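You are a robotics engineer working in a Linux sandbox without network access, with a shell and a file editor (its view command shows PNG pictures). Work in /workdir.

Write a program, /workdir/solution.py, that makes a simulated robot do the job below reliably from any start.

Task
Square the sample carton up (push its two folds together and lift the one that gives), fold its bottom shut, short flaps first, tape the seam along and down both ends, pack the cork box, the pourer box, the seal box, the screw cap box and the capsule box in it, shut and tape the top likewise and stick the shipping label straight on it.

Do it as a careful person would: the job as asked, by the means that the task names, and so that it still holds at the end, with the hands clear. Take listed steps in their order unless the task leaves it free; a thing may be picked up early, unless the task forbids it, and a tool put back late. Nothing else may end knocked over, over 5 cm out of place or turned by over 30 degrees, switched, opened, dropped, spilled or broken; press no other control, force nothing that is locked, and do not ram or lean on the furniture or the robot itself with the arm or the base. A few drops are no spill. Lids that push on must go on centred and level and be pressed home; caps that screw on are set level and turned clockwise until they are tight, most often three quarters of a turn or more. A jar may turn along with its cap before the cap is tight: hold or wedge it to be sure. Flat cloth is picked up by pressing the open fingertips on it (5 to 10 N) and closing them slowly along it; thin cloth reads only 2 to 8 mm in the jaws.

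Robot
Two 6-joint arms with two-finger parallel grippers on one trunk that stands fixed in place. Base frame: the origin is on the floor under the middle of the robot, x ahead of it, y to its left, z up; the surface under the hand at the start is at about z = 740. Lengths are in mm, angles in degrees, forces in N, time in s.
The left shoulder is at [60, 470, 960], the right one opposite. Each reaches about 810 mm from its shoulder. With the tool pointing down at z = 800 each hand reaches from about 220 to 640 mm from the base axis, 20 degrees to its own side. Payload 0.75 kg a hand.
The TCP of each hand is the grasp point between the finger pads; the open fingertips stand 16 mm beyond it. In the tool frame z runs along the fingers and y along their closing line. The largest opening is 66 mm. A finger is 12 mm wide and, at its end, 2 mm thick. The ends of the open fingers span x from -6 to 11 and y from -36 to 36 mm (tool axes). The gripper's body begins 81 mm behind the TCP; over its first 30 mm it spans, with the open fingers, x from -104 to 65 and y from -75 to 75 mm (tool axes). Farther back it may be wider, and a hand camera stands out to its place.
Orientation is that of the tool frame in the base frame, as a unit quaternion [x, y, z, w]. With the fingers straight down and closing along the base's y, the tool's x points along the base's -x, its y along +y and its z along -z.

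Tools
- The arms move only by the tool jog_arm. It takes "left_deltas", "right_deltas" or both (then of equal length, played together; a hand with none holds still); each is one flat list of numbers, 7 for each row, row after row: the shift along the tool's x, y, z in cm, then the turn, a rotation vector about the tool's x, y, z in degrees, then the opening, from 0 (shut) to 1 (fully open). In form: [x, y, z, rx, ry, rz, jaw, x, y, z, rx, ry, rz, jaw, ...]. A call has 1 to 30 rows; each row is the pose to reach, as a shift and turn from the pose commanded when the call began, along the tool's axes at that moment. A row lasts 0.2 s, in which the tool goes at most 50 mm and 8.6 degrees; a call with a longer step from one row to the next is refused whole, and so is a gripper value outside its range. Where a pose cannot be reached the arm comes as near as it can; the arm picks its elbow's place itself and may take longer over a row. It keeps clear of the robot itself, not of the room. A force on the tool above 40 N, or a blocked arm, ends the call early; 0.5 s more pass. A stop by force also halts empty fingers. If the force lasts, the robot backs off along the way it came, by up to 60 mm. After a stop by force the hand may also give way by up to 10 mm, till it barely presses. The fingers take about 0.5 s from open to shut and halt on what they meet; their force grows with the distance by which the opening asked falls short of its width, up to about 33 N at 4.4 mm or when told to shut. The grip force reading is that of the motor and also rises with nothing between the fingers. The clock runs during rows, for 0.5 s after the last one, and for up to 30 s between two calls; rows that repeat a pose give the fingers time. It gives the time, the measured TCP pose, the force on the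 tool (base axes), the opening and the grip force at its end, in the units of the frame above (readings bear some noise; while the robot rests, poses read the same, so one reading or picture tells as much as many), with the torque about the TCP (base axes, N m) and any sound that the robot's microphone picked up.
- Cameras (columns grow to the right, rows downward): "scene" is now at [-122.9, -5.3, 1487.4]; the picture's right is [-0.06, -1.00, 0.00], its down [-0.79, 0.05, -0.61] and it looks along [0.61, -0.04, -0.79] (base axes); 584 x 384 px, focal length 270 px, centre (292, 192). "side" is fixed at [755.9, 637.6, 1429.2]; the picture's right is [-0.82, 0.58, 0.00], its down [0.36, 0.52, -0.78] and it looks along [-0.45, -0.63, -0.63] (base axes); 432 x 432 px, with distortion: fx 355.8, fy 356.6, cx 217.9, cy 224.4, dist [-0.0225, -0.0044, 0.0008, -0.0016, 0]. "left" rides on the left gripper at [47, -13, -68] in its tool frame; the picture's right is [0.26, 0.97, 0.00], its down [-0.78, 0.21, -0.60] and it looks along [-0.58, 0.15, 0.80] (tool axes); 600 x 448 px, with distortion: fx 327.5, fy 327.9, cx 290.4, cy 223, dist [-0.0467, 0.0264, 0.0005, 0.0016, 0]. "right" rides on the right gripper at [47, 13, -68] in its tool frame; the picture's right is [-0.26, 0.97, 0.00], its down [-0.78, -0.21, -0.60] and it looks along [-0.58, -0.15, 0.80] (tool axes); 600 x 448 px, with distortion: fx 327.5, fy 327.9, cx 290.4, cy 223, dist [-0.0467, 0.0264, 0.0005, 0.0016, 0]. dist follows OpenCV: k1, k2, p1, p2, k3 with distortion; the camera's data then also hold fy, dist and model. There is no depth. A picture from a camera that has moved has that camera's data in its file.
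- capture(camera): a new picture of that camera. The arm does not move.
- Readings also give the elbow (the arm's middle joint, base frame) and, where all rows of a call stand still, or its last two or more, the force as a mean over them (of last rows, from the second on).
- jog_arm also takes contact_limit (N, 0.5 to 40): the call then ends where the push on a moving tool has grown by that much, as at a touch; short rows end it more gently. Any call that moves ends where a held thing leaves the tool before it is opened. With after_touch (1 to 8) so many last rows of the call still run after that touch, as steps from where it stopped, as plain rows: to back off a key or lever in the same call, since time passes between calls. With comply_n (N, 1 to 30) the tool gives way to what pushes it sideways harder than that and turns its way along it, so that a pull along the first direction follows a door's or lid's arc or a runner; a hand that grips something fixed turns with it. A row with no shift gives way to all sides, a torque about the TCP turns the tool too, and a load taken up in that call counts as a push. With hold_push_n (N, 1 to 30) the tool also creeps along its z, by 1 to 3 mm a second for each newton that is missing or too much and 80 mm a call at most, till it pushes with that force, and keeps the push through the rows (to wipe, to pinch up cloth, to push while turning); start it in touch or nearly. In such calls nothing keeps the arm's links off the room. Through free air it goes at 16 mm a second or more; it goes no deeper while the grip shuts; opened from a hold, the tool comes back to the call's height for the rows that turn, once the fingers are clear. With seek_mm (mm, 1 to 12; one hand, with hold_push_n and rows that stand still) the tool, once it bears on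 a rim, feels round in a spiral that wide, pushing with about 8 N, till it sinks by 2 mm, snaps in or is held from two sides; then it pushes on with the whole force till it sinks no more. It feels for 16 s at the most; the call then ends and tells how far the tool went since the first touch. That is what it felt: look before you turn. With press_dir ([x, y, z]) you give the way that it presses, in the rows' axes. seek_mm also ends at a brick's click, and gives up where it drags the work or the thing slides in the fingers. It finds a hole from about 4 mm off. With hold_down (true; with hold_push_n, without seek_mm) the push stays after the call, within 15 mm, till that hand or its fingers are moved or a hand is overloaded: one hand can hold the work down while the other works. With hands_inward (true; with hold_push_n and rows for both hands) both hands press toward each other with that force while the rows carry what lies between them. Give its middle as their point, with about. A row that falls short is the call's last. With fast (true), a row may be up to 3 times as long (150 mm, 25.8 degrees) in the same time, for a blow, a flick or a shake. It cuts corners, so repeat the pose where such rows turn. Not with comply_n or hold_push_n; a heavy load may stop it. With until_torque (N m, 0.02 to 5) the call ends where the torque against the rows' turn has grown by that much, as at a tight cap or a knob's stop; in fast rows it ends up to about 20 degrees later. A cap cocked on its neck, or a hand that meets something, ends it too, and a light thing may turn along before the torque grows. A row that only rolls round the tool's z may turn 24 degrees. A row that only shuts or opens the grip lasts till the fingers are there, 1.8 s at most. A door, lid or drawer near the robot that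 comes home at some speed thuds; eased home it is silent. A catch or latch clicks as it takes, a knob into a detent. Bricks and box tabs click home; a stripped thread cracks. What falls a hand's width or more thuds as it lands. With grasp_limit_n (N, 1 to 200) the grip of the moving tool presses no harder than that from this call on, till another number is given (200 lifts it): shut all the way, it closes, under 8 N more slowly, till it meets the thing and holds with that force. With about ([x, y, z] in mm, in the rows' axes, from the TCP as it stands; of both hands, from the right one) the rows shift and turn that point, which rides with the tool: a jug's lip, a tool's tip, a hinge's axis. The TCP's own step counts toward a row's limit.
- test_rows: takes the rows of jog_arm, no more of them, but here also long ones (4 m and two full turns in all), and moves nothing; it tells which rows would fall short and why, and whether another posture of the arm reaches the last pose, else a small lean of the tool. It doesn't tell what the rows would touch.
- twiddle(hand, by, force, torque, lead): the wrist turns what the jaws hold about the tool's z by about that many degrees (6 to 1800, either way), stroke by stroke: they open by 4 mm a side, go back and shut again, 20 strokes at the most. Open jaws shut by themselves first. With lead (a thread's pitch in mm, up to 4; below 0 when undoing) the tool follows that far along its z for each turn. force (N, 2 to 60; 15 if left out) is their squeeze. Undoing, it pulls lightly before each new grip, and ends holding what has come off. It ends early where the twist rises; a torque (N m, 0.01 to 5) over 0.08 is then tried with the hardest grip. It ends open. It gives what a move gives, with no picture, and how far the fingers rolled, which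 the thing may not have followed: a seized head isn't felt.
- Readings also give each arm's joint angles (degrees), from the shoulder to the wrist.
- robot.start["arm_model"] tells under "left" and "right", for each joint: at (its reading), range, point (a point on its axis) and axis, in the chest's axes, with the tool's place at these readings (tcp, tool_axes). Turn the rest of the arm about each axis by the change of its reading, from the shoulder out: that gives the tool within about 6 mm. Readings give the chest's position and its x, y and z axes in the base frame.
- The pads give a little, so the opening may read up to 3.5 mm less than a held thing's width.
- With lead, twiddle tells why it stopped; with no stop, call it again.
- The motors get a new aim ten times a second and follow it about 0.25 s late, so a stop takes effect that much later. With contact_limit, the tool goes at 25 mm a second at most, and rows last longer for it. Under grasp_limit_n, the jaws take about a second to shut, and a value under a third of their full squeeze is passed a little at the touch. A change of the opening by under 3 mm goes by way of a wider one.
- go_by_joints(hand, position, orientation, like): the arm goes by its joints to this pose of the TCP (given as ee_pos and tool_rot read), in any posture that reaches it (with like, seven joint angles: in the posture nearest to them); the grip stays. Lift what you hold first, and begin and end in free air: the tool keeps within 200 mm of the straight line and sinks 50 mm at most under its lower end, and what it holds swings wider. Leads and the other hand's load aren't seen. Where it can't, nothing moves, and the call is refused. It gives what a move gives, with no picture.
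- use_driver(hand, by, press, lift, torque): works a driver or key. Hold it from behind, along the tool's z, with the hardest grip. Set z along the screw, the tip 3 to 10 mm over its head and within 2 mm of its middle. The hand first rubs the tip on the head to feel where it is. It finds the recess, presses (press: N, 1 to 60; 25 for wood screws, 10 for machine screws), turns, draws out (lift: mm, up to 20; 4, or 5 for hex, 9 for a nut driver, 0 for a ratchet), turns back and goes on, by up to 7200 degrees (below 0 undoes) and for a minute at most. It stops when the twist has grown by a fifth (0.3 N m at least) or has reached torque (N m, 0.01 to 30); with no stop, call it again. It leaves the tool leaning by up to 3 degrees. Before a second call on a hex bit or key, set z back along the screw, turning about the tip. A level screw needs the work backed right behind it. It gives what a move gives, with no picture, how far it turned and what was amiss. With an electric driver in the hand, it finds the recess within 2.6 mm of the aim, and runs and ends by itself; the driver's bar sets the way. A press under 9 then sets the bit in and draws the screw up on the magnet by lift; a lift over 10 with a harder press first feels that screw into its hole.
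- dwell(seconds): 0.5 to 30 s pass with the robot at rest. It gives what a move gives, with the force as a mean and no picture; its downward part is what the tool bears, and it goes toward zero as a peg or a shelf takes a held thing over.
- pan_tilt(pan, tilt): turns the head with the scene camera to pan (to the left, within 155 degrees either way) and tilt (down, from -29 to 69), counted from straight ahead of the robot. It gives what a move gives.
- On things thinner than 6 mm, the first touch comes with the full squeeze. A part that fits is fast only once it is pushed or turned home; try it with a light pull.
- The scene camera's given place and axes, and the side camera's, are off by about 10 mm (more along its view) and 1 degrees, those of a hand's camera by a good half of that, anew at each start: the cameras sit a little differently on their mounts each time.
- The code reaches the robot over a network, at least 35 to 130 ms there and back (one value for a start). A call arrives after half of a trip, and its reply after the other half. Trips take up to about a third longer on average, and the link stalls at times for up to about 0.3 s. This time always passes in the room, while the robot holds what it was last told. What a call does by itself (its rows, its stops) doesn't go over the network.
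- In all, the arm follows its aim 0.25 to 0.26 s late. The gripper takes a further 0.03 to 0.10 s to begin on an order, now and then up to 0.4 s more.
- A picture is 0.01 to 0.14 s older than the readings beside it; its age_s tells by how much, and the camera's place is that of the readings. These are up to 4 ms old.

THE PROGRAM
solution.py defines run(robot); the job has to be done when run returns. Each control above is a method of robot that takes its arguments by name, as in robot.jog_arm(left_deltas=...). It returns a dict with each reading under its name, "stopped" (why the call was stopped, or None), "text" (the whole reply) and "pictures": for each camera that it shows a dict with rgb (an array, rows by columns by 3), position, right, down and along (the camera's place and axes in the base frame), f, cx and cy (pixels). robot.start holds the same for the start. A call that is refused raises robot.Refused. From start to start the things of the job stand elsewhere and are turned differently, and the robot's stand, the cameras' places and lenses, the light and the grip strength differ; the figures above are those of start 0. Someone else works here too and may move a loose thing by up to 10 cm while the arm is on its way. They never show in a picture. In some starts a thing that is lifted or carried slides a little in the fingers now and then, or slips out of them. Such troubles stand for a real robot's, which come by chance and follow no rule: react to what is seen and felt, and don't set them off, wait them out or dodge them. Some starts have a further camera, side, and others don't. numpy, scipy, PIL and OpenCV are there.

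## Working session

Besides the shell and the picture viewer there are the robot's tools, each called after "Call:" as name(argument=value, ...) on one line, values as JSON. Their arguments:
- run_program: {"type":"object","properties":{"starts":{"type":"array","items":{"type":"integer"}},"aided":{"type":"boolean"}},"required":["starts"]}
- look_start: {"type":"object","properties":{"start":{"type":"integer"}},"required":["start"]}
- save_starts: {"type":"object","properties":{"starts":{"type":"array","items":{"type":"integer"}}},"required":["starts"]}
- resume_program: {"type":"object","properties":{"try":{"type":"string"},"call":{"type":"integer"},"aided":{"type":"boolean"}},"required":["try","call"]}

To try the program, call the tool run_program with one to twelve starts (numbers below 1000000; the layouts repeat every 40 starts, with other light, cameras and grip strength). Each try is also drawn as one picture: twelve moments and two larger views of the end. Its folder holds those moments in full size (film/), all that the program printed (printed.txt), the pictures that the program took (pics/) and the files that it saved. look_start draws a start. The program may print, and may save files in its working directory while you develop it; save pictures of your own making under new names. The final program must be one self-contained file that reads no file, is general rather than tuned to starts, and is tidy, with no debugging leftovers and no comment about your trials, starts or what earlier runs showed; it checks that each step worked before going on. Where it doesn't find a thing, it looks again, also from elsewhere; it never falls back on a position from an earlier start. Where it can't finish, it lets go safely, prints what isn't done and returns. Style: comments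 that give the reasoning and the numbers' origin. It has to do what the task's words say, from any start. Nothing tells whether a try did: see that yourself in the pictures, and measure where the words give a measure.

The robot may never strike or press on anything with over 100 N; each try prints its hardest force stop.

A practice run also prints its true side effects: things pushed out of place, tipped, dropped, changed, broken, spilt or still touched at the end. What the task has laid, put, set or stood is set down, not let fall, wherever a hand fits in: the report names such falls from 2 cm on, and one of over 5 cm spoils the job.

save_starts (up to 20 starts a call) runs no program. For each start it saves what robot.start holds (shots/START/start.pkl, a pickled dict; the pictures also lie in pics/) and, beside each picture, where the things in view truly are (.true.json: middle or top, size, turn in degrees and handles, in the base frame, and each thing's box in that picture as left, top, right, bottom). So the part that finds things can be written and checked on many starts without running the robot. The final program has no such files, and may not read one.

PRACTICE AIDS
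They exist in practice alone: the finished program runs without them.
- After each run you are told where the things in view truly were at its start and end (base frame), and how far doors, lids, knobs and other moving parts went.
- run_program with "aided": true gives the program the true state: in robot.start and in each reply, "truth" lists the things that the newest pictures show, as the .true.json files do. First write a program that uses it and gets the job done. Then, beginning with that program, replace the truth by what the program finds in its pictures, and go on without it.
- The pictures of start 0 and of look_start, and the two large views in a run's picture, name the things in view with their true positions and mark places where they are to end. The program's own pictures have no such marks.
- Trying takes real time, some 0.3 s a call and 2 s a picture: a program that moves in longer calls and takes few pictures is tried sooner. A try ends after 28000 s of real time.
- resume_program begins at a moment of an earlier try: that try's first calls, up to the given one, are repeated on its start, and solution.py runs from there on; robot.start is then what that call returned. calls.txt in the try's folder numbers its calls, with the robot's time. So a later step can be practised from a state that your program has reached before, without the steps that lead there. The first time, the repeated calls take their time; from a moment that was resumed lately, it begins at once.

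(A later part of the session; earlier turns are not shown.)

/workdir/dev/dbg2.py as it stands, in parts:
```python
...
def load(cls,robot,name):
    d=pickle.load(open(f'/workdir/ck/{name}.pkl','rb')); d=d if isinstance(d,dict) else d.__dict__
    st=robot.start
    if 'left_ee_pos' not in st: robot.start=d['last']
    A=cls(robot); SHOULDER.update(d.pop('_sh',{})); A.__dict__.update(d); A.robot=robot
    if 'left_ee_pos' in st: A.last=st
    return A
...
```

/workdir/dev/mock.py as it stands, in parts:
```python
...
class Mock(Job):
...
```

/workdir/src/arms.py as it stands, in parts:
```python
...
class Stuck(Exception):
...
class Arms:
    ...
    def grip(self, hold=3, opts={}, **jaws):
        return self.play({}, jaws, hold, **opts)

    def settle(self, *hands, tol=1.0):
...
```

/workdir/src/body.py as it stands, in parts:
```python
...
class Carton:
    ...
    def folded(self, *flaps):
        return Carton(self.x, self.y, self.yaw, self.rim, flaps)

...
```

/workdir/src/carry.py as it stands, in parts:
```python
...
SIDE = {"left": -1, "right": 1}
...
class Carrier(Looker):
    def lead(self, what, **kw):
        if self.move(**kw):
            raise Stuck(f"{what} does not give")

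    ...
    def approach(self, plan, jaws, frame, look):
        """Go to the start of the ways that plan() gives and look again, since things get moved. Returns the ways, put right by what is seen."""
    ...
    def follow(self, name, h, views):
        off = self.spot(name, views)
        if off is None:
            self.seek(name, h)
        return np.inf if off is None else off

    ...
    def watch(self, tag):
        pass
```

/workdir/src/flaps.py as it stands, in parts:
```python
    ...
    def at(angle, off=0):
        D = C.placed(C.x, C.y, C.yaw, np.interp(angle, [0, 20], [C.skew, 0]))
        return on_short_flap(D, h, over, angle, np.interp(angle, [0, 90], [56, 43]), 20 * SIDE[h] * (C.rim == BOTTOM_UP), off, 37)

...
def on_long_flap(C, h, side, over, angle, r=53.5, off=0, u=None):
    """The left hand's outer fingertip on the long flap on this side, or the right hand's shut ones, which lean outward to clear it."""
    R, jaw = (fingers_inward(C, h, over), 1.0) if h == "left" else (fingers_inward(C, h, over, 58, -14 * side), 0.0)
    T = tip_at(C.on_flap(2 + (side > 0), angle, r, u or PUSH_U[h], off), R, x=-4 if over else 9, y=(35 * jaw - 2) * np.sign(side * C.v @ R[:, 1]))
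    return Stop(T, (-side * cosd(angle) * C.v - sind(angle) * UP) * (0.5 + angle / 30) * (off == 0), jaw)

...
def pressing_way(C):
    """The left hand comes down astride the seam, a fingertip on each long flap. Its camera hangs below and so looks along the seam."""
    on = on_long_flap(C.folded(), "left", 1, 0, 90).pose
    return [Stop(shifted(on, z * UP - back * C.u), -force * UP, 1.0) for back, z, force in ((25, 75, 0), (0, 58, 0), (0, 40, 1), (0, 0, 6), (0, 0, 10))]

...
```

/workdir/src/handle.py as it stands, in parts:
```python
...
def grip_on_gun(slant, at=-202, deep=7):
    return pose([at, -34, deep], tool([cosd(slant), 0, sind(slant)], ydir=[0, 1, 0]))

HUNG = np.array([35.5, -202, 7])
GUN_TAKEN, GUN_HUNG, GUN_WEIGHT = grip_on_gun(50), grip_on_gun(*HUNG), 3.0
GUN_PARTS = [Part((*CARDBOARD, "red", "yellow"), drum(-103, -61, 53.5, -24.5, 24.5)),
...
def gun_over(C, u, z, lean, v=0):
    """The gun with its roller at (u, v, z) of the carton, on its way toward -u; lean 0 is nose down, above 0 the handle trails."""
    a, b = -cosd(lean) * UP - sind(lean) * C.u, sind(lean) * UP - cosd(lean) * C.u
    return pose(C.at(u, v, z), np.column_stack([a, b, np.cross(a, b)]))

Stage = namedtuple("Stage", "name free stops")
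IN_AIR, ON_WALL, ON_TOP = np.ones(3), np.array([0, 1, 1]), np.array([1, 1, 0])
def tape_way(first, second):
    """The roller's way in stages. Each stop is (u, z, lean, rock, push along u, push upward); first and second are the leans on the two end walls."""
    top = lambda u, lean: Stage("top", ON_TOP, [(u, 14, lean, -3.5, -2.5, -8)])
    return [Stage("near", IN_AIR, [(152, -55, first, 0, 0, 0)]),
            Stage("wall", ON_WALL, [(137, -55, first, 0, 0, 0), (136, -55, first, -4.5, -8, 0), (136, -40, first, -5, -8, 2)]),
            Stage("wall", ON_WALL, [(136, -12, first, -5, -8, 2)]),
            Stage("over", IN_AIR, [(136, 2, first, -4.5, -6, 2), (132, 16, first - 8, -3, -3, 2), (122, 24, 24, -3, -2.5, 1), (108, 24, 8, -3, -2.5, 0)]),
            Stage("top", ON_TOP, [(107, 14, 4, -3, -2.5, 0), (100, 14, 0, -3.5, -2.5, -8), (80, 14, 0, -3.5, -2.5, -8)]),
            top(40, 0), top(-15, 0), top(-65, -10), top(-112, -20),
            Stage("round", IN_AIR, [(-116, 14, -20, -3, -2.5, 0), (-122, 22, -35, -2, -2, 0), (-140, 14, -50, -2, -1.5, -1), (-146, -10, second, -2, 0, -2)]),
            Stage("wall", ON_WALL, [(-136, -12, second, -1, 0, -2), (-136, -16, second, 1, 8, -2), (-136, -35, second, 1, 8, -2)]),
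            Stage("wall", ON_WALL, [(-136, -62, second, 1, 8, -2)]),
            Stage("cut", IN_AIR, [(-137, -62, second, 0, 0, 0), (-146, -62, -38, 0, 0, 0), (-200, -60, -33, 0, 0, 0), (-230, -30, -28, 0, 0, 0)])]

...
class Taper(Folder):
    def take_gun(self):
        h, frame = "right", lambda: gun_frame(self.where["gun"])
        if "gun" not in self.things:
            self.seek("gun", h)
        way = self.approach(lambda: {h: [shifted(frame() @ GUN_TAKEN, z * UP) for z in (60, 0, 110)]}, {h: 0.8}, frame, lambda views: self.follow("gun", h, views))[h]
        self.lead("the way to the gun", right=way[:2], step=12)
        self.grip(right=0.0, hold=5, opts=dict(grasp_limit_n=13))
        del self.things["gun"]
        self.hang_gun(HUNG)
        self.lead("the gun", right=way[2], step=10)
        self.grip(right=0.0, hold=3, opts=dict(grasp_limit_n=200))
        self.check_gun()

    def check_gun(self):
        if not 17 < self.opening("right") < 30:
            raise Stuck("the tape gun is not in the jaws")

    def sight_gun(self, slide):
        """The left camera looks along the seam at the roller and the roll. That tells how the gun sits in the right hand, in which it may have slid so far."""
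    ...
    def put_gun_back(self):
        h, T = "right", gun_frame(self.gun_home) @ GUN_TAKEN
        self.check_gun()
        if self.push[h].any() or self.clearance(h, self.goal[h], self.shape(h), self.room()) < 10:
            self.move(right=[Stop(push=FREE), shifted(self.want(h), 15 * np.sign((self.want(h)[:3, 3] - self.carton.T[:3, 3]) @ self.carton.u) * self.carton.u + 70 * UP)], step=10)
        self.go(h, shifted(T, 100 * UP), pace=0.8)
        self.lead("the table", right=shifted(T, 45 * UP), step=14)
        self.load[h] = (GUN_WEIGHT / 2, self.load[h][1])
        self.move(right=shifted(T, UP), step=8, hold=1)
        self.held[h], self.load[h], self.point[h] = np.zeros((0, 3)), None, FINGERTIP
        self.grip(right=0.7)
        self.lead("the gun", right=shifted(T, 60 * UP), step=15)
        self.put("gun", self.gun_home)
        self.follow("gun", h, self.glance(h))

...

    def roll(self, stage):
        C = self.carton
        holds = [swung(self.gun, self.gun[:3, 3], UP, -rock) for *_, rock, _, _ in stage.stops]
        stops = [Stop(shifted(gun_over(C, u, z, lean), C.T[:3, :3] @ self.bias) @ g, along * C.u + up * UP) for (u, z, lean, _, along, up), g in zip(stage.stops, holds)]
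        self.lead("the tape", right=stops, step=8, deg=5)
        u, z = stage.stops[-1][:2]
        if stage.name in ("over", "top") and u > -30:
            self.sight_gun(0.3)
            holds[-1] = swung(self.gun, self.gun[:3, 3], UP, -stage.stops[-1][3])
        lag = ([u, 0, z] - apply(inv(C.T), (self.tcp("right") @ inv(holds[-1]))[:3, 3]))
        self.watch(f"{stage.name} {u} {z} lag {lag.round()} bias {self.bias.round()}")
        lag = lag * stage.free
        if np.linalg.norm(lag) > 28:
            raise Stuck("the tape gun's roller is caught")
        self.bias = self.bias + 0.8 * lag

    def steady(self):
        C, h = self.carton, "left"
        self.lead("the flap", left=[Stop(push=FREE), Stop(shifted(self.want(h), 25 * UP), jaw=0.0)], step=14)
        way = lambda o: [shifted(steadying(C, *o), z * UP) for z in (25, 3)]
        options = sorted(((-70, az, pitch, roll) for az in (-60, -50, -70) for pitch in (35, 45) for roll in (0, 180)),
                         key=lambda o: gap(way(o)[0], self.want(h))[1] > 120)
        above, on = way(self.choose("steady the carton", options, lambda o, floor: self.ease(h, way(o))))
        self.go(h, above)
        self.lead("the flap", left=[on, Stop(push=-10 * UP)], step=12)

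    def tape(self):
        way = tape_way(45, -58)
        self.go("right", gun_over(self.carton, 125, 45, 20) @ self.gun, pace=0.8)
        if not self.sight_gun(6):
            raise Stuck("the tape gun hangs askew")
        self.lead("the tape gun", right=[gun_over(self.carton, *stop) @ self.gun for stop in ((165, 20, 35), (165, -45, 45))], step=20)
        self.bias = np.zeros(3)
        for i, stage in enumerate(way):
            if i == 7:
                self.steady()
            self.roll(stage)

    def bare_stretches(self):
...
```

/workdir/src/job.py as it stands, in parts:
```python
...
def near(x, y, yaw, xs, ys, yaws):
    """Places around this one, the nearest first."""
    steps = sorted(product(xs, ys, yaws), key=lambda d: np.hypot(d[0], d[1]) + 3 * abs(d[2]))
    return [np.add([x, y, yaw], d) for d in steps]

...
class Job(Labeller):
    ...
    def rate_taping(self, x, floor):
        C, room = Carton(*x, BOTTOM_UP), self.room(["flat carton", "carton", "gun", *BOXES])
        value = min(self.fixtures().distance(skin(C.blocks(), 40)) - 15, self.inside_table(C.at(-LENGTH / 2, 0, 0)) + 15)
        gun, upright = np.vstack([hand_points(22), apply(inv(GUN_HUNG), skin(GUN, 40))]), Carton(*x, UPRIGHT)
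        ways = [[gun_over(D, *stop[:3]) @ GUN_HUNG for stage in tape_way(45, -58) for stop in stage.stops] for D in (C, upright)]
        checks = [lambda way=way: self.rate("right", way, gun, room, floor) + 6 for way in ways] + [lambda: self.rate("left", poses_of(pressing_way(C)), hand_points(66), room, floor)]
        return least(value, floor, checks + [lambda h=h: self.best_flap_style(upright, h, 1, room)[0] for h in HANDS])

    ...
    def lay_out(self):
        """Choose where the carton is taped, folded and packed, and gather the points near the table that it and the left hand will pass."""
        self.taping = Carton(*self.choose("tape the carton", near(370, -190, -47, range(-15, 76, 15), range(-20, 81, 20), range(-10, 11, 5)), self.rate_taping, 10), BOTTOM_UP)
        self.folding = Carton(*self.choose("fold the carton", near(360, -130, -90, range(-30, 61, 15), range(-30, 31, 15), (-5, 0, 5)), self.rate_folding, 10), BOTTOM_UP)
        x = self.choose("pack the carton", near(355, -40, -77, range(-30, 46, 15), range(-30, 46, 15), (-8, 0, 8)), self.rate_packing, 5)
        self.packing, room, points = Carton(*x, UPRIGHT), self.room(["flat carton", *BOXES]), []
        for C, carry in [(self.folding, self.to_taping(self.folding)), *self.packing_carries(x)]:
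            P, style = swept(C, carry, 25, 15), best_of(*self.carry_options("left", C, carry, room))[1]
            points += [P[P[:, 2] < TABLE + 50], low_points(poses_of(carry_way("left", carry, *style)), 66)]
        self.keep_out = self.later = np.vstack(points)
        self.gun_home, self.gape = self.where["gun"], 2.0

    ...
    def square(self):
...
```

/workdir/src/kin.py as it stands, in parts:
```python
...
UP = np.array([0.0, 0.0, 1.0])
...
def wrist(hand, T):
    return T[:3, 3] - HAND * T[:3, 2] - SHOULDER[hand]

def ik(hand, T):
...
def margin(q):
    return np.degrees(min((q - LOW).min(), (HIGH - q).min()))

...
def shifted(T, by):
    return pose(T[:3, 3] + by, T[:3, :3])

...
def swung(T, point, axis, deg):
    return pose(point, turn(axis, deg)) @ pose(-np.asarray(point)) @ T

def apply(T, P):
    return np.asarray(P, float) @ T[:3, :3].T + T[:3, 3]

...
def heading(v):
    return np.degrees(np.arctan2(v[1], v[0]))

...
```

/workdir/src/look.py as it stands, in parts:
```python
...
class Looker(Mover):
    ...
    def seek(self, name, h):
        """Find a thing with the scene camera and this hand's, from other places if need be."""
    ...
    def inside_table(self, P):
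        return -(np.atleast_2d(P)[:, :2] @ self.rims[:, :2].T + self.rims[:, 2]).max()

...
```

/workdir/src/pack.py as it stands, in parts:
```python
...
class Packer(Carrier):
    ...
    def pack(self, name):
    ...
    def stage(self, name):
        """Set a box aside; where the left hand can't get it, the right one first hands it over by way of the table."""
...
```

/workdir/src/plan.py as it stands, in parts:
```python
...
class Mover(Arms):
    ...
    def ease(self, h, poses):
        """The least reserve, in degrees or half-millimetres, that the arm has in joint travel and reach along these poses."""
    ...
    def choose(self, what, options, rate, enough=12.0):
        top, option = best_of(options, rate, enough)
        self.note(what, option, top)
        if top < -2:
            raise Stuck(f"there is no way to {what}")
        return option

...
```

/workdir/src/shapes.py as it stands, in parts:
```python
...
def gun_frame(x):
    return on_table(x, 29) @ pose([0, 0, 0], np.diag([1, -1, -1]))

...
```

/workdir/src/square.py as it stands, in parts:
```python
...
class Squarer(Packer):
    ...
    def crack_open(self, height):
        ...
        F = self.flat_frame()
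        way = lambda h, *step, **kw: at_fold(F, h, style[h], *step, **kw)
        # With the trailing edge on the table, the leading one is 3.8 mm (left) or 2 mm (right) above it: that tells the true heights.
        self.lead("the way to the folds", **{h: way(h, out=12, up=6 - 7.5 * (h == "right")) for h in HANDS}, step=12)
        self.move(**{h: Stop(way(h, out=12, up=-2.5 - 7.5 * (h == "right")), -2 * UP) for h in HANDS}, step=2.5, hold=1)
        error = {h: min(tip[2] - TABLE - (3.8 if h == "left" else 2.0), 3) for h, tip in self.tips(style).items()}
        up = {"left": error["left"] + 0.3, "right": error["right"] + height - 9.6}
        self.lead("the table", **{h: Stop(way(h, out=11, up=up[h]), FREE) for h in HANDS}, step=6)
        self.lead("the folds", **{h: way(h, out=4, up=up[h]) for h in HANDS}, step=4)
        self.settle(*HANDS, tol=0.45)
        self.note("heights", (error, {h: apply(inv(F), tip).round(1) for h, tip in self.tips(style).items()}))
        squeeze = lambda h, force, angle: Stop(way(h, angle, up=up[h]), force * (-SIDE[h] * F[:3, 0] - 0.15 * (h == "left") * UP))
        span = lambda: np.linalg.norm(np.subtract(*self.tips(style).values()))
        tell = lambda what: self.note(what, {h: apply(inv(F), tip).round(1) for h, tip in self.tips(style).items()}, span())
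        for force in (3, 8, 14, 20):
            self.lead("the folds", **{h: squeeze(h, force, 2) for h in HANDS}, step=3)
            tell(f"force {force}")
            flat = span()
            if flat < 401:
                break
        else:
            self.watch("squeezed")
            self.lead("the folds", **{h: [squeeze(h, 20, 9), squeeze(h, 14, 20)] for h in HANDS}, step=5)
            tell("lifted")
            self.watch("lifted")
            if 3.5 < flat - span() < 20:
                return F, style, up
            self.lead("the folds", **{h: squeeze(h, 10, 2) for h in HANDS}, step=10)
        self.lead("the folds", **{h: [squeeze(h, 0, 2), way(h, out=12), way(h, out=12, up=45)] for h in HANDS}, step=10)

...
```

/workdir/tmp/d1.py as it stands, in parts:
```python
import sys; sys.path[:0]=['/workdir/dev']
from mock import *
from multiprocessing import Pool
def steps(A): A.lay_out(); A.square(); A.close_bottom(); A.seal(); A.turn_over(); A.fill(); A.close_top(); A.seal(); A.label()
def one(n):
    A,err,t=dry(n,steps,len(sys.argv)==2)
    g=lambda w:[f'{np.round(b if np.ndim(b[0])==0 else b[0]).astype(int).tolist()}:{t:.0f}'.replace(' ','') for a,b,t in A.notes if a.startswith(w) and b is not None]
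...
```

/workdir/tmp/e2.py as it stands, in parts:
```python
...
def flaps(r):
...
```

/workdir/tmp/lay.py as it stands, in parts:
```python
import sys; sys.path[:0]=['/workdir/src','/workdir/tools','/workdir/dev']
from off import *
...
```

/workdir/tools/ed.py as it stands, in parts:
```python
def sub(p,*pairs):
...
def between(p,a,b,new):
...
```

```bash
cd /workdir; export OMP_NUM_THREADS=1 OPENBLAS_NUM_THREADS=1; grep -n -B3 -A3 "REPLY.*force\|stop" runs/086_start24/log.txt | cut -c1-200 | head -30; cat src/kin.py | sed -n 1,119p; cat > tmp/t2.py <<'E'
import sys; sys.path[:0]=['/workdir/dev']
from mock import *
for n in range(40):
    A=Mock(n); out=[]
    for sl in (50,57,65,43):
        P=[shifted(gun_frame(A.where['gun'])@grip_on_gun(sl),z*UP) for z in (60,0,110)]
        out.append(round(A.ease('right',P)))
    T=gun_frame(A.where['gun'])@GUN_TAKEN; q=ik('right',T)
    if out[0]<8: print(n,A.where['gun'],out,None if q is None else np.degrees(q).round(),np.linalg.norm(wrist('right',T)).round())
E
python tmp/t2.py
```

```text
21-65 v25 spot cork [325.  76. 111.] 96.2
22-68 v25 set the cork box aside ((320, 400, 60), Grip(end=0, tilt=0, lean=0, slack=8)) 11.6
23-73   watch over lF[0,0,0][0,0,0] rF[3,-3,1][-3,3,-2] no truth
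24:74 REPLY stopped in row 3 (left hand): the force on the tool passed its limit at 40 N (the readings are from after the stop); the commanded pose is now the measured one []
25-75   watch down lF[0,0,0][0,0,0] rF[3,-3,1][-3,3,-2] no truth
26-79 v29 spot cork [324. 399.  60.] 100.0
27-79 v29 pick seal Grip(end=0, tilt=0, lean=0, slack=10) 1.4
import numpy as np
from scipy.spatial.transform import Rotation as Rot

UP = np.array([0.0, 0.0, 1.0])
RATED_SHOULDER = {"left": np.array([60.0, 470.0, 960.0]), "right": np.array([60.0, -470.0, 960.0])}
SHOULDER = dict(RATED_SHOULDER)
UPPER, FORE, HAND = 305.85, 300.0, 199.7
BEND = np.radians(11.23)
LOW = np.radians([-175, -104, 2, -175, 4, -175])
HIGH = np.radians([175, 70, 178, 175, 126, 175])
MIRROR = {"left": np.array([-1, 1, 1, -1, 1, -1]), "right": np.ones(6)}

def unit(v):
    v = np.asarray(v, float)
    return v / np.linalg.norm(v)

def turn(axis, deg):
    return Rot.from_rotvec(unit(axis) * np.radians(deg)).as_matrix()

def rx(a):
    c, s = np.cos(a), np.sin(a); return np.array([[1, 0, 0], [0, c, -s], [0, s, c]])
def ry(a):
    c, s = np.cos(a), np.sin(a); return np.array([[c, 0, s], [0, 1, 0], [-s, 0, c]])
def rz(a):
    c, s = np.cos(a), np.sin(a); return np.array([[c, -s, 0], [s, c, 0], [0, 0, 1]])

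def pose(p, R=np.eye(3)):
    T = np.eye(4); T[:3, :3] = R; T[:3, 3] = p
    return T

def tool(zdir, ydir=None, xdir=None):
    z = unit(zdir)
    if ydir is None: ydir = np.cross(z, xdir)
    y = unit(np.asarray(ydir, float) - z * (np.asarray(ydir, float) @ z))
    return np.column_stack([np.cross(y, z), y, z])

LINK_TO_TOOL = np.array([[0, 0, 1.0], [0, 1.0, 0], [-1.0, 0, 0]])

def fk(hand, q, full=False):
    R1 = rz(q[0]); R2 = R1 @ ry(q[1])
    s = SHOULDER[hand]
    e = s + R2 @ np.array([np.sin(BEND), 0, np.cos(BEND)]) * UPPER
    R3 = R2 @ ry(q[2] - np.pi / 2)
    w = e + R3[:, 0] * FORE
    R4 = R3 @ rx(q[3]); R5 = R4 @ ry(q[4]); R6 = R5 @ rx(q[5])
    T = pose(w + R6[:, 0] * HAND, R6 @ LINK_TO_TOOL)
    if not full: return T
    return T, np.array([s, s, e, w, w, w]), np.array([UP, R1[:, 1], R2[:, 1], R3[:, 0], R4[:, 1], R5[:, 0]])

def jac(hand, q):
    T, P, A = fk(hand, q, True)
    return np.vstack([np.cross(A, T[:3, 3] - P).T, A.T])

def wrist(hand, T):
    return T[:3, 3] - HAND * T[:3, 2] - SHOULDER[hand]

def ik(hand, T):
    w = wrist(hand, T)
    q0 = np.arctan2(w[1], w[0]); r = np.hypot(w[0], w[1]); d = np.hypot(r, w[2])
    if not 100 < d < UPPER + FORE - 2: return None
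    a = np.arccos((UPPER**2 + d * d - FORE**2) / (2 * UPPER * d))
    b = np.arccos((UPPER**2 + FORE**2 - d * d) / (2 * UPPER * FORE))
    q1 = np.arctan2(r, w[2]) - a - BEND
    q2 = np.pi - b + BEND
    M = (rz(q0) @ ry(q1 + q2 - np.pi / 2)).T @ T[:3, :3] @ LINK_TO_TOOL.T
    return np.array([q0, q1, q2, np.arctan2(M[1, 0], -M[2, 0]), np.arccos(np.clip(M[0, 0], -1, 1)), np.arctan2(M[0, 1], M[0, 2])])

def margin(q):
    return np.degrees(min((q - LOW).min(), (HIGH - q).min()))

def q_of(hand, angles):
    return np.radians(np.delete(np.asarray(angles, float), 2)) * MIRROR[hand]

def angles_of(hand, q):
    return np.insert(np.degrees(q * MIRROR[hand]), 2, 0.0).tolist()

def gap(A, B):
    return np.linalg.norm(A[:3, 3] - B[:3, 3]), np.degrees(Rot.from_matrix(A[:3, :3].T @ B[:3, :3]).magnitude())

def blend(A, B, f):
    v = Rot.from_matrix(A[:3, :3].T @ B[:3, :3]).as_rotvec()
    return pose(A[:3, 3] + f * (B[:3, 3] - A[:3, 3]), A[:3, :3] @ Rot.from_rotvec(f * v).as_matrix())

def shifted(T, by):
    return pose(T[:3, 3] + by, T[:3, :3])

def backed(T, by):
    return shifted(T, -by * T[:3, 2])

def swung(T, point, axis, deg):
    return pose(point, turn(axis, deg)) @ pose(-np.asarray(point)) @ T

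def apply(T, P):
    return np.asarray(P, float) @ T[:3, :3].T + T[:3, 3]

def inv(T):
    return pose(-T[:3, 3] @ T[:3, :3], T[:3, :3].T)

def sind(a):
    return np.sin(np.radians(a))

def cosd(a):
    return np.cos(np.radians(a))

def wrap(a, period=360):
    return (a + period / 2) % period - period / 2

def heading(v):
    return np.degrees(np.arctan2(v[1], v[0]))

def yawed(deg):
    return rz(np.radians(deg))

def aimed(azimuth, pitch, roll=0):
    """Tool axes for fingers that point along this azimuth and so far below level; at roll 0 the jaws close level and the hand camera hangs below."""
    return yawed(azimuth) @ ry(np.radians(pitch)) @ rx(np.radians(roll)) @ LINK_TO_TOOL

def tip_at(point, R, x=2.5, y=0):
    return pose(np.asarray(point) - R @ [x, y, 16], R)
1 [ 649.4 -499.9   -1.1] [-2, -61, -2, -1] [   2.   26.  140. -175.   25.   -2.] 264.0
12 [ 566.9 -575.6    9.8] [2, 9, 11, -5] [-36.  23. 148. 125.  35.  11.] 222.0
13 [ 732.3 -643.6   -3.3] [6, 5, 12, 9] [-19.  34. 116. 132.  14.  35.] 368.0
20 [ 561.8 -479.4    8.3] [-21, -69, -69, -30] [ -8.  22. 157. 164.  40.   0.] 177.0
21 [ 633.4 -531.8   -1.6] [-2, -62, -61, -2] [ -4.  25. 143. 176.  27.   1.] 249.0
22 [ 693.8 -595.7   -0.6] [7, -56, 6, 10] [-16.  30. 128. 148.  19.  19.] 320.0
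23 [ 635.5 -637.5  -12.9] [-5, -61, -5, -5] [-13.  26. 138. 180.  24.   0.] 272.0
26 [ 543.  -642.2   -8.9] [-15, -68, -67, -24] [-28.  22. 155. 159.  37.   2.] 189.0
30 [ 522.9 -632.6   10. ] [7, 12, 17, 3] [-55.  24. 146. 103.  37.  15.] 233.0
32 [ 650.  -617.6   -8.7] [-1, -60, 0, 1] [-13.  27. 136. 172.  23.   4.] 280.0
34 [ 686.  -500.     4.7] [2, -58, 2, 8] [ -5.  28. 132. 163.  21.   9.] 298.0
37 [ 590. -560.   10.] [7, 15, 10, 0] [-30.  24. 146. 130.  33.  12.] 233.0
```

```bash
cd /workdir; cat src/carry.py src/pack.py
```

```text
from look import *
from contextlib import suppress

SIDE = {"left": -1, "right": 1}
CLASP = {"left": 1.0, "right": 0.25}
SQUEEZE = 7.0

def middle(C):
    """The frame in the middle of the four walls, square to the end walls."""
    return C.T @ pose([0, 0, -LONG_WALL / 2], yawed(-C.skew))

def clasp(h, M, tilt, roll, out=0, high=0, skew=0):
    """Both open fingertips on the end wall on this hand's side."""
    wall = SIDE[h] * (LENGTH / 2 * yawed(skew)[:, 0] + [CARD / 2 + out + 6.5 * abs(sind(tilt)), 0, 0])
    return M @ tip_at(wall + high * UP, aimed(90 + 90 * SIDE[h], tilt, roll))

def poses_of(stops):
    return [stop.pose for stop in stops]

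Carry = namedtuple("Carry", "frames skews tilts high result")

def shifting(C, place):
    """Lift it a little and set it down, squared, at this place."""
    to = C.placed(place.x, place.y, place.yaw)
    a, b, share = middle(C), middle(to), np.linspace(0, 1, 9)
    return Carry([a] + [shifted(blend(a, b, f), 12 * UP) for f in share] + [b], C.skew * np.r_[1, np.maximum(1 - 2 * share, 0), 0],
                 [(t, t, t) for t in (35, 42, 28, 50, 58, 15)], 0, to)

def overturning(C, to):
    """Turn it about its seam toward the robot and set it down as `to`."""
    frames = [middle(C)]
    for f in np.linspace(0, 1, 19):
        z = np.interp(f, [0, 0.15, 0.55, 1], [155, 180, 180, UPRIGHT - LONG_WALL / 2 + 25])
        x, y, yaw = np.add([C.x, C.y, C.yaw], f * np.subtract([to.x, to.y, to.yaw], [C.x, C.y, C.yaw]))
        frames.append(pose([x, y, TABLE + z], yawed(yaw) @ rx(np.pi * f)))
    frames.append(shifted(frames[-1], -27 * UP))
    return Carry(frames, np.zeros(21), [(a, m, -b) for b in (38, 44, 30) for a in (25, 40, 10) for m in (0, -15, 15, -30, 30)], -12, to)

def carry_way(h, carry, roll, tilts):
    frames, n = carry.frames, len(carry.frames)
    t = np.interp(np.degrees(np.arccos(np.clip([M[2, 2] for M in frames], -1, 1))), [0, 90, 180], tilts)
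    steps = [(0, 30, 0), (0, 0, 0)] + [(i, -1, SQUEEZE) for i in range(n)] + [(-1, 2, 0), (-1, 30, 0)]
    return [Stop(clasp(h, frames[i], t[i], roll, out, carry.high, carry.skews[i]), -SIDE[h] * force * frames[i][:3, 0]) for i, out, force in steps]

class Carrier(Looker):
    def lead(self, what, **kw):
        if self.move(**kw):
            raise Stuck(f"{what} does not give")

    def let_go(self, *hands):
        """Stop pressing, open the jaws a little and back away from whatever the hands touch."""
        for h in hands or HANDS:
            self.push[h], self.point[h] = FREE, FINGERTIP
            self.held[h], self.load[h] = np.zeros((0, 3)), None
            self.resync(h)
            T = self.want(h)
            ways = ([shifted(backed(T, f * back), f * up * UP) for f in (0.5, 1)] for back, up in ((70, 25), (45, 50), (0, 70), (40, 0), (0, 30), (0, 0)))
            way = best_of(ways, lambda way, floor: self.ease(h, [T, *way]), min(self.ease(h, [T]) - 3, 0))[1]
            with suppress(Stuck):
                self.move(**{h: [Stop(jaw=min(1.0, self.opening(h) / 66 + 0.3)), *way]}, step=14)

    def approach(self, plan, jaws, frame, look):
        """Go to the start of the ways that plan() gives and look again, since things get moved. Returns the ways, put right by what is seen."""
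        for _ in range(5):
            ways, before = plan(), frame()
            for h in ways:
                first = ways[h][0]
                self.go(h, first.pose if isinstance(first, Stop) else first, jaw=jaws[h])
            self.settle(*ways, tol=2)
            if look(self.glance(*ways)) < 12:
                D = frame() @ inv(before)
                return {h: [w._replace(pose=w.pose if w.pose is None else D @ w.pose) if isinstance(w, Stop) else D @ w for w in way] for h, way in ways.items()}
        raise Stuck("things keep moving away")

    def follow(self, name, h, views):
        off = self.spot(name, views)
        if off is None:
            self.seek(name, h)
        return np.inf if off is None else off

    def follow_carton(self, views, *other_flaps):
        off = self.spot_carton(views, *other_flaps)
        for h in HANDS:
            if off is None:
                views = views[1:] + [self.peek(h, self.carton.at(0, 0, 0), (330, 480))]
                off = self.spot_carton([self.view("scene")] + views, *other_flaps)
        if off is None:
            raise Stuck("the carton is not standing as it should")
        return off

    def carry_options(self, h, C, carry, room):
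        own = Blocks([(inv(carry.frames[0]) @ T, size) for T, size in C.blocks()])
        shape, stub = hand_points(66 * CLASP[h]), hand_points(66 * CLASP[h], 45)

        def rate(option, floor):
            gaps = [own.distance(apply(clasp(h, np.eye(4), t, option[0], 0, carry.high, C.skew), stub)) for t in option[1]]
            return min(min(gaps) + 4, self.rate(h, poses_of(carry_way(h, carry, *option)), shape, room, floor))

        return [(roll, t) for t in carry.tilts for roll in (0, 180)], rate

    def carry(self, make):
        """Clasp the standing carton by its end walls and lead it as make(carton) says."""
        def plan():
            carry, room = make(self.carton), self.room(["carton"])
            return {h: carry_way(h, carry, *self.choose("carry the carton", *self.carry_options(h, self.carton, carry, room))) for h in HANDS}

        ways = self.approach(plan, CLASP, lambda: self.carton.T, self.follow_carton)
        for part, step in ((slice(0, 3), 10), (slice(3, -3), 18), (slice(-3, -2), 8), (slice(-2, None), 10)):
            self.lead("the carton", **{h: ways[h][part] for h in HANDS}, step=step, deg=6)
            self.watch("carrying")
        self.place(make(self.carton).result)
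        self.follow_carton(self.glance(*HANDS))

    def watch(self, tag):
        pass
from carry import *
from functools import cache

FLOOR = CARD + 3.5
BOX_WEIGHT = 1.0
# u of the middle, v of the edge that lands first, side toward which the box lies from that edge, what it stands on, and the tilt that mostly suits.
Slot = namedtuple("Slot", "u v side under tilt")
SLOTS = {"cork": Slot(55, -25, 1, None, 30), "pourer": Slot(55, -24, 1, "cork", 30), "seal": Slot(-48, 30, 1, None, 0),
         "screw cap": Slot(-50, -6, -1, None, 0), "capsule": Slot(-49, -7, -1, "screw cap", 0)}
# end: which way round; tilt along the box and lean across it; slack: how much wider than the box the jaws open.
Grip = namedtuple("Grip", "end tilt lean slack", defaults=(0, 17))

def grips(tilts, leans=(0,)):
    return [Grip(end, tilt, lean, slack) for lean in leans for slack in ((17, 10) if lean == 0 else (20,)) for tilt in tilts for end in (0, 1)]

ANY_GRIP = grips((0, 15, -15, 30, -30, 42, -42, 52, -52), (0, 12, -12, 22, -22))

def grip_on_box(name, tilt, lean=0):
    return pose([0, 0, BOXES[name][2] / 2 - 5 - abs(lean) / 4], rx(np.radians(lean)) @ aimed(0, 90 - tilt))

def jaw_for(name, slack):
    return min(1.0, (BOXES[name][1] + slack) / 66)

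def pick_way(name, x, grip):
    T = on_table(x, BOXES[name][2] / 2) @ pose([0, 0, 0], yawed(180 * grip.end)) @ grip_on_box(name, grip.tilt, grip.lean)
    return [shifted(T, 55 * UP), shifted(T, 20 * UP), T]

def in_slot(C, name, roll, reverse):
    slot, (_, width, height) = SLOTS[name], BOXES[name]
    edge = C.T @ pose([slot.u, slot.v, FLOOR + (BOXES[slot.under][2] if slot.under else 0) - C.rim], rx(np.radians(slot.side * roll)))
    return edge @ pose([0, slot.side * width / 2, height / 2], yawed(180 * reverse))

def slot_way(C, name, tilt, roll, reverse, lean):
    """From the slot up to above the flaps; on the way the hand leans by `lean` toward its own end of the carton, which spares reach."""
    T = shifted(in_slot(C, name, roll, reverse) @ grip_on_box(name, tilt), 3 * UP)
    rise = TABLE + UPRIGHT + FLAP + 55 + lean / 2 - T[2, 3]
    leans = -lean * np.array([0, 0, 0, 0, 0.15, 0.35, 0.55, 0.8, 1])
    return [shifted(swung(T, T[:3, 3], C.v, a), z * UP - 1.6 * a * C.u) for z, a in zip(np.linspace(0, rise, 9), leans)]

class OutOfReach(Exception):
    pass

class Packer(Carrier):
    def slot_plan(self, name, C):
        """The reserve, the hand's tilt and its way into the box's slot. The walls are taken thick, so no point slips through them."""
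        walls = [(C.hinge(k) @ pose([0, -25, FLAP - 100]), [LENGTH + 100, 50, 200]) for k in range(4)]
        room = Blocks(FIXED + walls + [(in_slot(C, n, 0, 0), BOXES[n]) for n in list(BOXES)[:list(BOXES).index(name)]])
        hand, best = hand_points(BOXES[name][1] + 8), (-2, None, None)
        for tilt, reverse, lean, roll in product((0, 8, 26, 33, 40, -8), (0, 1), (0, 12, 24, 36), range(0, 33, 3)):
            way = slot_way(C, name, tilt, roll, reverse, lean)
            value = self.rate("left", way, hand, room, best[0] + 0.4)
            if value > best[0] + 0.4:
                box = skin([(inv(grip_on_box(name, tilt)), BOXES[name])], 35)
                value = min(value, *(room.distance(apply(T, box)) for T in way[1:]))
            if value > best[0] + 0.4:
                best = (value, tilt, way)
        return best

    def best_grip(self, h, name, x, options, room, enough=6):
        return best_of(options, lambda grip, floor: self.rate(h, pick_way(name, x, grip), hand_points(66 * jaw_for(name, grip.slack)), room, floor), enough)

    def check_hold(self, h, name):
        if abs(self.opening(h) - (BOXES[name][1] - 2)) > 5:
            raise Stuck(f"the {name} box is not in the jaws")

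    def pick(self, h, name, options):
        """Take the box with one of these grips and return that; None if the box lies where none will do."""
        chosen = [None]

        def plan():
            value, chosen[0] = self.best_grip(h, name, self.where[name], options, self.room([name]))
            self.note("pick " + name, chosen[0], value)
            if value < -1:
                raise OutOfReach
            jaws[h] = jaw_for(name, chosen[0].slack)
            return {h: pick_way(name, self.where[name], chosen[0])}

        try:
            jaws = {}
            way = self.approach(plan, jaws, lambda: on_table(self.where[name]), lambda views: self.follow(name, h, views))[h]
        except OutOfReach:
            return None
        self.lead(f"the way to the {name} box", **{h: way}, step=14)
        self.grip(**{h: 0.0}, hold=4)
        self.check_hold(h, name)
        self.held[h], self.load[h] = skin([(inv(grip_on_box(name, chosen[0].tilt)), BOXES[name])], 30), (BOX_WEIGHT, np.zeros(3))
        del self.things[name]
        self.lead(f"the {name} box", **{h: way[0]}, step=20)
        return chosen[0]

    def release(self, h, name, way):
        """Lower the box along the way (given from its end), let go and come back."""
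        self.go(h, way[-1])
        self.settle(h, tol=1.5)
        self.check_hold(h, name)
        self.watch("over")
        self.move(**{h: way[-2::-1]}, step=22)
        self.watch("down")
        self.held[h], self.load[h] = np.zeros((0, 3)), None
        self.grip(**{h: jaw_for(name, 8)}, hold=2)
        self.lead(f"the {name} box", **{h: way[1:]}, step=30)

    def in_carton(self, name, view):
        """Whether the box's colour shows inside the carton's mouth."""
        P = apply(self.carton.T, corners(range(-115, 116, 5), range(-80, 81, 5), [0]))
        return np.isin(view.kinds_at(P), [KINDS.index(kind) for kind in BOX_COLOURS[name]]).sum() > 12

    def pack(self, name):
        for _ in range(4):
            _, tilt, way = self.slot_plan(name, self.carton)
            if not way:
                raise Stuck(f"the left hand cannot reach the {name} box's place")
            grip = self.pick("left", name, grips([tilt + off for off in (0, -6, 6, -12, 12)]))
            if grip:
                break
            self.stage(name)
        else:
            raise Stuck(f"the {name} box cannot be taken")
        C, dip = self.carton, BOXES[name][0] / 2 * sind(abs(grip.tilt - tilt))
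        if (self.spot_carton([self.view("scene")]) or 0) < 10:
            self.place(C)
        self.release("left", name, [shifted(self.carton.T @ inv(C.T) @ T, dip * UP) for T in way])
        if not any(self.in_carton(name, view) for view in self.glance("left")):
            raise Stuck(f"the {name} box does not show in the carton")
        del self.where[name]

    def retrieve(self, name):
        """Look for a box that has left the hand: in the carton, and then on the table."""
        if self.carton and self.carton.rim == UPRIGHT and self.in_carton(name, self.peek("left", self.carton.at(0, 0, 0), faces=[0.55 * UP])):
            del self.where[name]
        else:
            self.seek(name, "left")

    def tow(self, name):
        """Where neither hand can grip a box, the shut fingertips press on it and draw it to where one can."""
        x, room, height = self.where[name], self.room([name]), BOXES[name][2]
        others = Blocks([block for other, blocks in self.things.items() if other != name for block in blocks])

        def way(h, by, azimuth, pitch, roll):
            R, top = aimed(heading(np.r_[x[:2], 0] - SHOULDER[h]) + azimuth, pitch, roll), np.r_[self.where[name][:2] - 8 * unit(by), TABLE + height + 3]
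            return [tip_at(top + [*(f * by), z], R) for f, z in ((0, 40), (0, 0), (0.5, 0), (1, 0), (1, 40))]

        def rate(option, floor):
            h, by = option[:2]
            outlines = [skin(bulk(name, x + [*(f * by), 0]), 25) for f in (0.3, 0.65, 1)]
            checks = [lambda: self.rate(h, way(*option), hand_points(0, 20), room, floor), lambda: reserves(tuple(by))]
            return least(min(min(map(others.distance, outlines)), self.inside_table(outlines[-1])), floor, checks)

        reserves = cache(lambda by: max(self.best_grip(h, name, x + [*by, 0], ANY_GRIP, room, 8)[0] for h in HANDS))
        options = [(h, far * yawed(a)[:2, 0], azimuth, pitch, roll) for far in (50, 90) for a in range(0, 360, 30) for h in HANDS
                   for pitch, azimuth, roll in product((55, 38), (0, -25, 25), (0, 180))]
        h, by, *style = self.choose(f"draw the {name} box nearer", options, rate, 8)
        self.park(OTHER[h])
        stops = self.approach(lambda: {h: way(h, by, *style)}, {h: 0.0}, lambda: on_table([*self.where[name][:2], 0]), lambda views: self.follow(name, h, views))[h]
        pull = np.r_[2 * unit(by), -4]
        self.lead(f"the {name} box", **{h: [stops[1], Stop(push=-4 * UP), Stop(push=pull), *stops[2:4], Stop(push=FREE), stops[4]]}, step=10)
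        self.put(name, self.where[name] + [*by, 0])
        self.follow(name, h, self.glance(h))

    def free_spot(self, h, name, tilt):
        """Where this hand can set the box down, held at this tilt, so that the left hand can take it from there as it needs to. The left hand also keeps it out of the way."""
        room, final = self.room([name]), h == "left"
        later = self.room([name, "flat carton"], carton=self.packing.blocks()) if final else room
        taken = Blocks([block for other, blocks in self.things.items() if other != name for block in blocks])
        next_grips = grips([SLOTS[name].tilt] if final else [0, 20, -20])[:6 - 4 * final]

        def rate(option, floor):
            x, own = option[0], bulk(name, option[0])
            outline = skin(own, 25)
            value = min(taken.distance(outline) - 12, self.inside_table(outline), Blocks(own).distance(self.keep_out) - 6 if final else 99)
            if value > max(floor, 0):
                value = min(value, self.best_grip(h, name, x, [option[1]], room)[0])
            if value > max(floor, 0):
                value = min(value, self.best_grip("left", name, x, next_grips, later, 10)[0])
            return value

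        spots = sorted(product(range(200, 620, 20), range(100, 460, 20) if final else range(-100, 140, 20)),
                       key=lambda p: np.hypot(p[0] - 400, 1.5 * (p[1] - 400)) * final - p[1] * (not final))
        spots = [p for p in spots if min(taken.distance(np.array([[*p, TABLE + 10]])) - 33, self.inside_table(np.array(p)) - 21) > 0]
        return self.choose(f"set the {name} box aside", (((*p, yaw), Grip(0, tilt, 0, 8)) for p in spots for yaw in range(0, 360, 30)), rate, 9)

    def stage(self, name):
        """Set a box aside; where the left hand can't get it, the right one first hands it over by way of the table."""
        for _ in range(5):
            room = self.room([name])
            values = {h: self.best_grip(h, name, self.where[name], ANY_GRIP, room)[0] for h in HANDS}
            h = "left" if values["left"] >= min(2, values["right"]) else "right"
            if values[h] < 0:
                self.tow(name)
                continue
            self.park(OTHER[h])
            grip = self.pick(h, name, ANY_GRIP)
            if grip:
                x, down = self.free_spot(h, name, grip.tilt)
                self.release(h, name, [shifted(T, (1 + abs(grip.lean) / 4) * UP) for T in pick_way(name, x, down)[::-1]])
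                self.put(name, x)
                self.follow(name, h, self.glance(h))
                if h == "left":
                    return
                self.park(h)
        raise Stuck(f"the {name} box cannot be moved")

    def awkward(self, name):
        """Whether the box lies where the carton or the hands have to go, or where the left hand won't get it once the carton stands to be packed."""
        later = self.room(["flat carton", *BOXES], carton=self.packing.blocks())
        return Blocks(self.things[name]).distance(self.keep_out) < 6 or self.best_grip("left", name, self.where[name], ANY_GRIP, later, 3)[0] < 3

    def clear(self):
        """Set aside the boxes that lie awkwardly, the easiest to take first."""
        for _ in range(10):
            names = [name for name in BOXES if name in self.where and self.awkward(name)]
            if not names:
                return
            self.stage(max(names, key=lambda name: min(6, self.best_grip("left", name, self.where[name], ANY_GRIP, self.room([name]))[0]) + self.where[name][1] / 1e3))
        raise Stuck("there is no room for the boxes")
```

```bash
cd /workdir; export OMP_NUM_THREADS=1 OPENBLAS_NUM_THREADS=1; cat > tmp/e.py <<'E'
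import sys; sys.path.insert(0,'/workdir/tools')
from ed import *
sub('src/pack.py',("(1 + abs(grip.lean) / 4) * UP","(2.5 + abs(grip.lean) / 4) * UP"))
sub('src/handle.py',
("""    def take_gun(self):
        h, frame = "right", lambda: gun_frame(self.where["gun"])
        if "gun" not in self.things:
            self.seek("gun", h)
        way = self.approach(lambda: {h: [shifted(frame() @ GUN_TAKEN, z * UP) for z in (60, 0, 110)]}, {h: 0.8}, frame, lambda views: self.follow("gun", h, views))[h]
""","""    def gun_way(self, x, pivot, heights):
        \"\"\"The hand at these heights over its grip on the lying gun. Where the gun points straight away from the shoulder, the forearm would
        have to roll past its stop; then the hand comes a little askew, and the gun turns that much about the pivot.\"\"\"
        G = gun_frame(x)
        way = lambda askew: [shifted(swung(G @ GUN_TAKEN, apply(G, pivot), UP, askew), z * UP) for z in heights]
        rate = lambda askew, floor: min(margin(ik("right", T) - self.offset["right"]) for T in way(askew)) if self.ease("right", way(askew)) > -40 else -50
        return way(self.choose("reach the tape gun", (0, 4, -4, 8, -8, 12, -12), rate, 4))

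    def take_gun(self):
        h, frame = "right", lambda: gun_frame(self.where["gun"])
        if "gun" not in self.things:
            self.seek("gun", h)
        plan = lambda: {h: self.gun_way(self.where["gun"], GUN_TAKEN[:3, 3], (60, 0, 110))}
        self.approach(plan, {h: 0.8}, frame, lambda views: self.follow("gun", h, views))
        way = plan()[h]
        self.go(h, way[0])
"""),
("""        h, T = "right", gun_frame(self.gun_home) @ GUN_TAKEN
        self.check_gun()""","""        h, T = "right", self.gun_way(self.gun_home, GUN_MIDDLE, (0, 60, 100))[0]
        self.check_gun()"""),
("""        self.put("gun", self.gun_home)
""","""        G = T @ inv(GUN_TAKEN)
        self.put("gun", [*G[:2, 3], heading(G[:3, 0])])
"""),
("GUN_TAKEN, GUN_HUNG, GUN_WEIGHT = grip_on_gun(50), grip_on_gun(*HUNG), 3.0","GUN_TAKEN, GUN_HUNG, GUN_WEIGHT, GUN_MIDDLE = grip_on_gun(50), grip_on_gun(*HUNG), 3.0, np.array([-141, -52, 0])"))
between('src/handle.py','    def roll(self, stage):','    def steady(self):','''    def roll(self, stage, stops):
        """Lead the roller through these stops; returns by how much it lags behind the last one, in the carton's axes."""
        C, hold = self.carton, lambda rock: swung(self.gun, self.gun[:3, 3], UP, -rock)
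        ways = dict(right=[Stop(shifted(gun_over(C, u, z, lean), C.T[:3, :3] @ self.bias) @ hold(rock), along * C.u + up * UP) for u, z, lean, rock, along, up in stops])
        if stage.brace is not None:
            ways["left"] = [Stop(push=-stage.brace * along * C.u - 10 * UP) for *_, along, _ in stops]
        self.lead("the tape", **ways, step=8, deg=5)
        u, z, _, rock = stops[-1][:4]
        return lambda: [u, 0, z] - apply(inv(C.T), (self.tcp("right") @ inv(hold(rock)))[:3, 3])

    def run_stage(self, stage):
        lag, (u, z) = self.roll(stage, stage.stops), stage.stops[-1][:2]
        if stage.name == "over":
            # Clear of the corner, nothing meets the push and the roller runs some 15 mm ahead of its aim.
            for _ in range(3):
                if lag()[0] < 8:
                    self.watch(f"held {lag().round()}")
                    self.bias = self.bias + [-5, 0, 10]
                    lag = self.roll(stage, stage.stops[-1:])
        if stage.name in ("over", "top") and u > -30:
            self.sight_gun(0.3)
        self.watch(f"{stage.name} {u} {z} lag {lag().round()} bias {self.bias.round()}")
        error = lag() * stage.free
        if stage.name == "wall" and u > 0:
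            # What the hand has gone too far, the gun has rocked in the jaws or the carton has tipped; at 45 degrees of lean the roller is that much lower on the wall.
            error[2] += max(lag()[0], 0)
        if np.linalg.norm(error) > 28 + 20 * (stage.name == "over"):
            raise Stuck("the tape gun's roller is caught")
        self.bias = self.bias + 0.8 * error

''')
sub('src/handle.py',("            self.roll(stage)\n","            self.run_stage(stage)\n"),
('Stage = namedtuple("Stage", "name free stops")','Stage = namedtuple("Stage", "name free stops brace", defaults=(None,))'),
("(136, -40, first, -5, -8, 2)]),","(136, -40, first, -5, -8, 2)], 0.5),"),
("(108, 24, 8, -3, -2.5, 0)]),","(108, 24, 8, -3, -2.5, 0)], 0.5),"),
("(80, 14, 0, -3.5, -2.5, -8)]),","(80, 14, 0, -3.5, -2.5, -8)], 0),"))
sub('src/flaps.py',('on = on_long_flap(C.folded(), "left", 1, 0, 90).pose','on = on_long_flap(C.folded(), "left", 1, 0, 90, u=-82).pose'))
sub('src/job.py',("self.inside_table(C.at(-LENGTH / 2, 0, 0)) + 15)","self.inside_table(C.at(-LENGTH / 2, -WIDTH / 2, 0)) / 5 + 14)"),
("near(370, -190, -47, range(-15, 76, 15), range(-20, 81, 20), range(-10, 11, 5))","near(370, -190, -49, range(-15, 46, 15), range(-20, 41, 10), range(-6, 7, 3))"))
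sub('src/square.py',("""        self.lead("the folds", **{h: way(h, out=4, up=up[h]) for h in HANDS}, step=4)
        self.settle(*HANDS, tol=0.45)
""","""        self.lead("the folds", **{h: way(h, out=1 if h == "left" else 4, up=up[h]) for h in HANDS}, step=4)
        self.settle(*HANDS, tol=0.45)
"""),
("""force * (-SIDE[h] * F[:3, 0] - 0.15 * (h == "left") * UP))""","""-SIDE[h] * force * F[:3, 0] - (5 + 0.15 * force) * (h == "left") * UP)"""),
("""        for force in (3, 8, 14, 20):
""","""        self.lead("the table", left=squeeze("left", 0, 2))
        for force in (3, 8, 14, 20):
"""),
("""[squeeze(h, 0, 2), way(h, out=12), way(h, out=12, up=45)]""","""[Stop(way(h, up=up[h]), FREE), way(h, out=12), way(h, out=12, up=45)]"""))
E
python tmp/e.py; grep -n "def gun_frame" -A3 src/*.py; grep -n "def travel" -A3 src/*.py; python tmp/d1.py 1 2 21 23; python tmp/d1.py 19 | tail -12 | cut -c1-200;  python tmp/d1.py 30 | tail -12 | cut -c1-200; python - <<'E'
import pickle,numpy as np
L=pickle.load(open('/workdir/dev/layouts.pkl','rb'))
for n in (18,19,30): print(n,{k:np.round(v).tolist() for k,v in L[n].items() if k!='rims'})
E
```

```text
src/shapes.py:42:def gun_frame(x):
src/shapes.py-43-    return on_table(x, 29) @ pose([0, 0, 0], np.diag([1, -1, -1]))
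src/shapes.py-44-
src/shapes.py-45-def bulk(name, x):
src/look.py:17:def travel(a, b):
src/look.py-18-    """How far apart two places (x, y, yaw) are, in mm at about 60 mm from their middle."""
src/look.py-19-    return np.hypot(a[0] - b[0], a[1] - b[1]) + abs(wrap(a[2] - b[2], 180))
src/look.py-20-
1 22s 157 T [370,-190,-49]:10 B [360,-130,-90]:16 P [355,-40,-77]:8 F [420,-60,-100]:11 S [460,440,90]:10 [600,440,90]:8 D 0 
2 23s 104 T [400,-190,-49]:6 B [405,-130,-90]:13 P [355,-40,-77]:8 F [494,-114,-90]:11 S [360,380,30]:12 [480,380,120]:10 [600,360,330]:8 [400,400,0]:16 D 0 
21 19s 168 T [370,-190,-49]:11 B [360,-130,-90]:16 P [355,-40,-77]:8 F [460,-60,-100]:14 S [400,400,30]:10 [300,440,60]:12 [460,340,30]:10 D 0 
23 20s 199 T [370,-190,-49]:11 B [360,-130,-90]:16 P [355,-40,-77]:8 F [340,-100,-80]:11 S [480,380,60]:12 [300,400,90]:9 [400,380,30]:10 D 0 
19 23s 147 T [385,-190,-49]:9 B [360,-130,-90]:17 P [355,-40,-77]:8 F [351,-196,-81]:14 S [380,360,0]:9 [500,340,90]:11 [280,120,270]:11 [600,360,0]:12 D 0 STUCK the left arm finds no free way to [412
30 2s 232 T [370,-190,-49]:11 B [360,-130,-90]:14 P [325,-40,-69]:-11 F S D 0 STUCK there is no way to pack the carton
18 {'flat': [320.0, -260.0, -95.0], 'gun': [528.0, -640.0, 31.0], 'leaflet': [588.0, -317.0, -9.0], 'label': [551.0, -18.0, -10.0], 'cork': [305.0, -55.0, 85.0], 'pourer': [340.0, 207.0, -74.0], 'seal': [399.0, -18.0, -70.0], 'screw cap': [253.0, 99.0, -175.0], 'capsule': [448.0, 220.0, -36.0]}
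19 {'flat': [351.0, -196.0, -81.0], 'gun': [664.0, -696.0, 10.0], 'leaflet': [667.0, -278.0, -9.0], 'label': [617.0, 121.0, -18.0], 'cork': [334.0, 27.0, -56.0], 'pourer': [427.0, 26.0, -85.0], 'seal': [358.0, 248.0, 5.0], 'screw cap': [517.0, 34.0, -91.0], 'capsule': [412.0, 164.0, 151.0]}
30 {'flat': [345.0, -165.0, -90.0], 'gun': [523.0, -633.0, 10.0], 'leaflet': [620.0, -269.0, 0.0], 'label': [505.0, 60.0, 0.0], 'cork': [204.0, 140.0, -89.0], 'pourer': [320.0, 50.0, -93.0], 'seal': [396.0, 2.0, -111.0], 'screw cap': [325.0, 245.0, -2.0], 'capsule': [409.0, 156.0, 58.0]}
```

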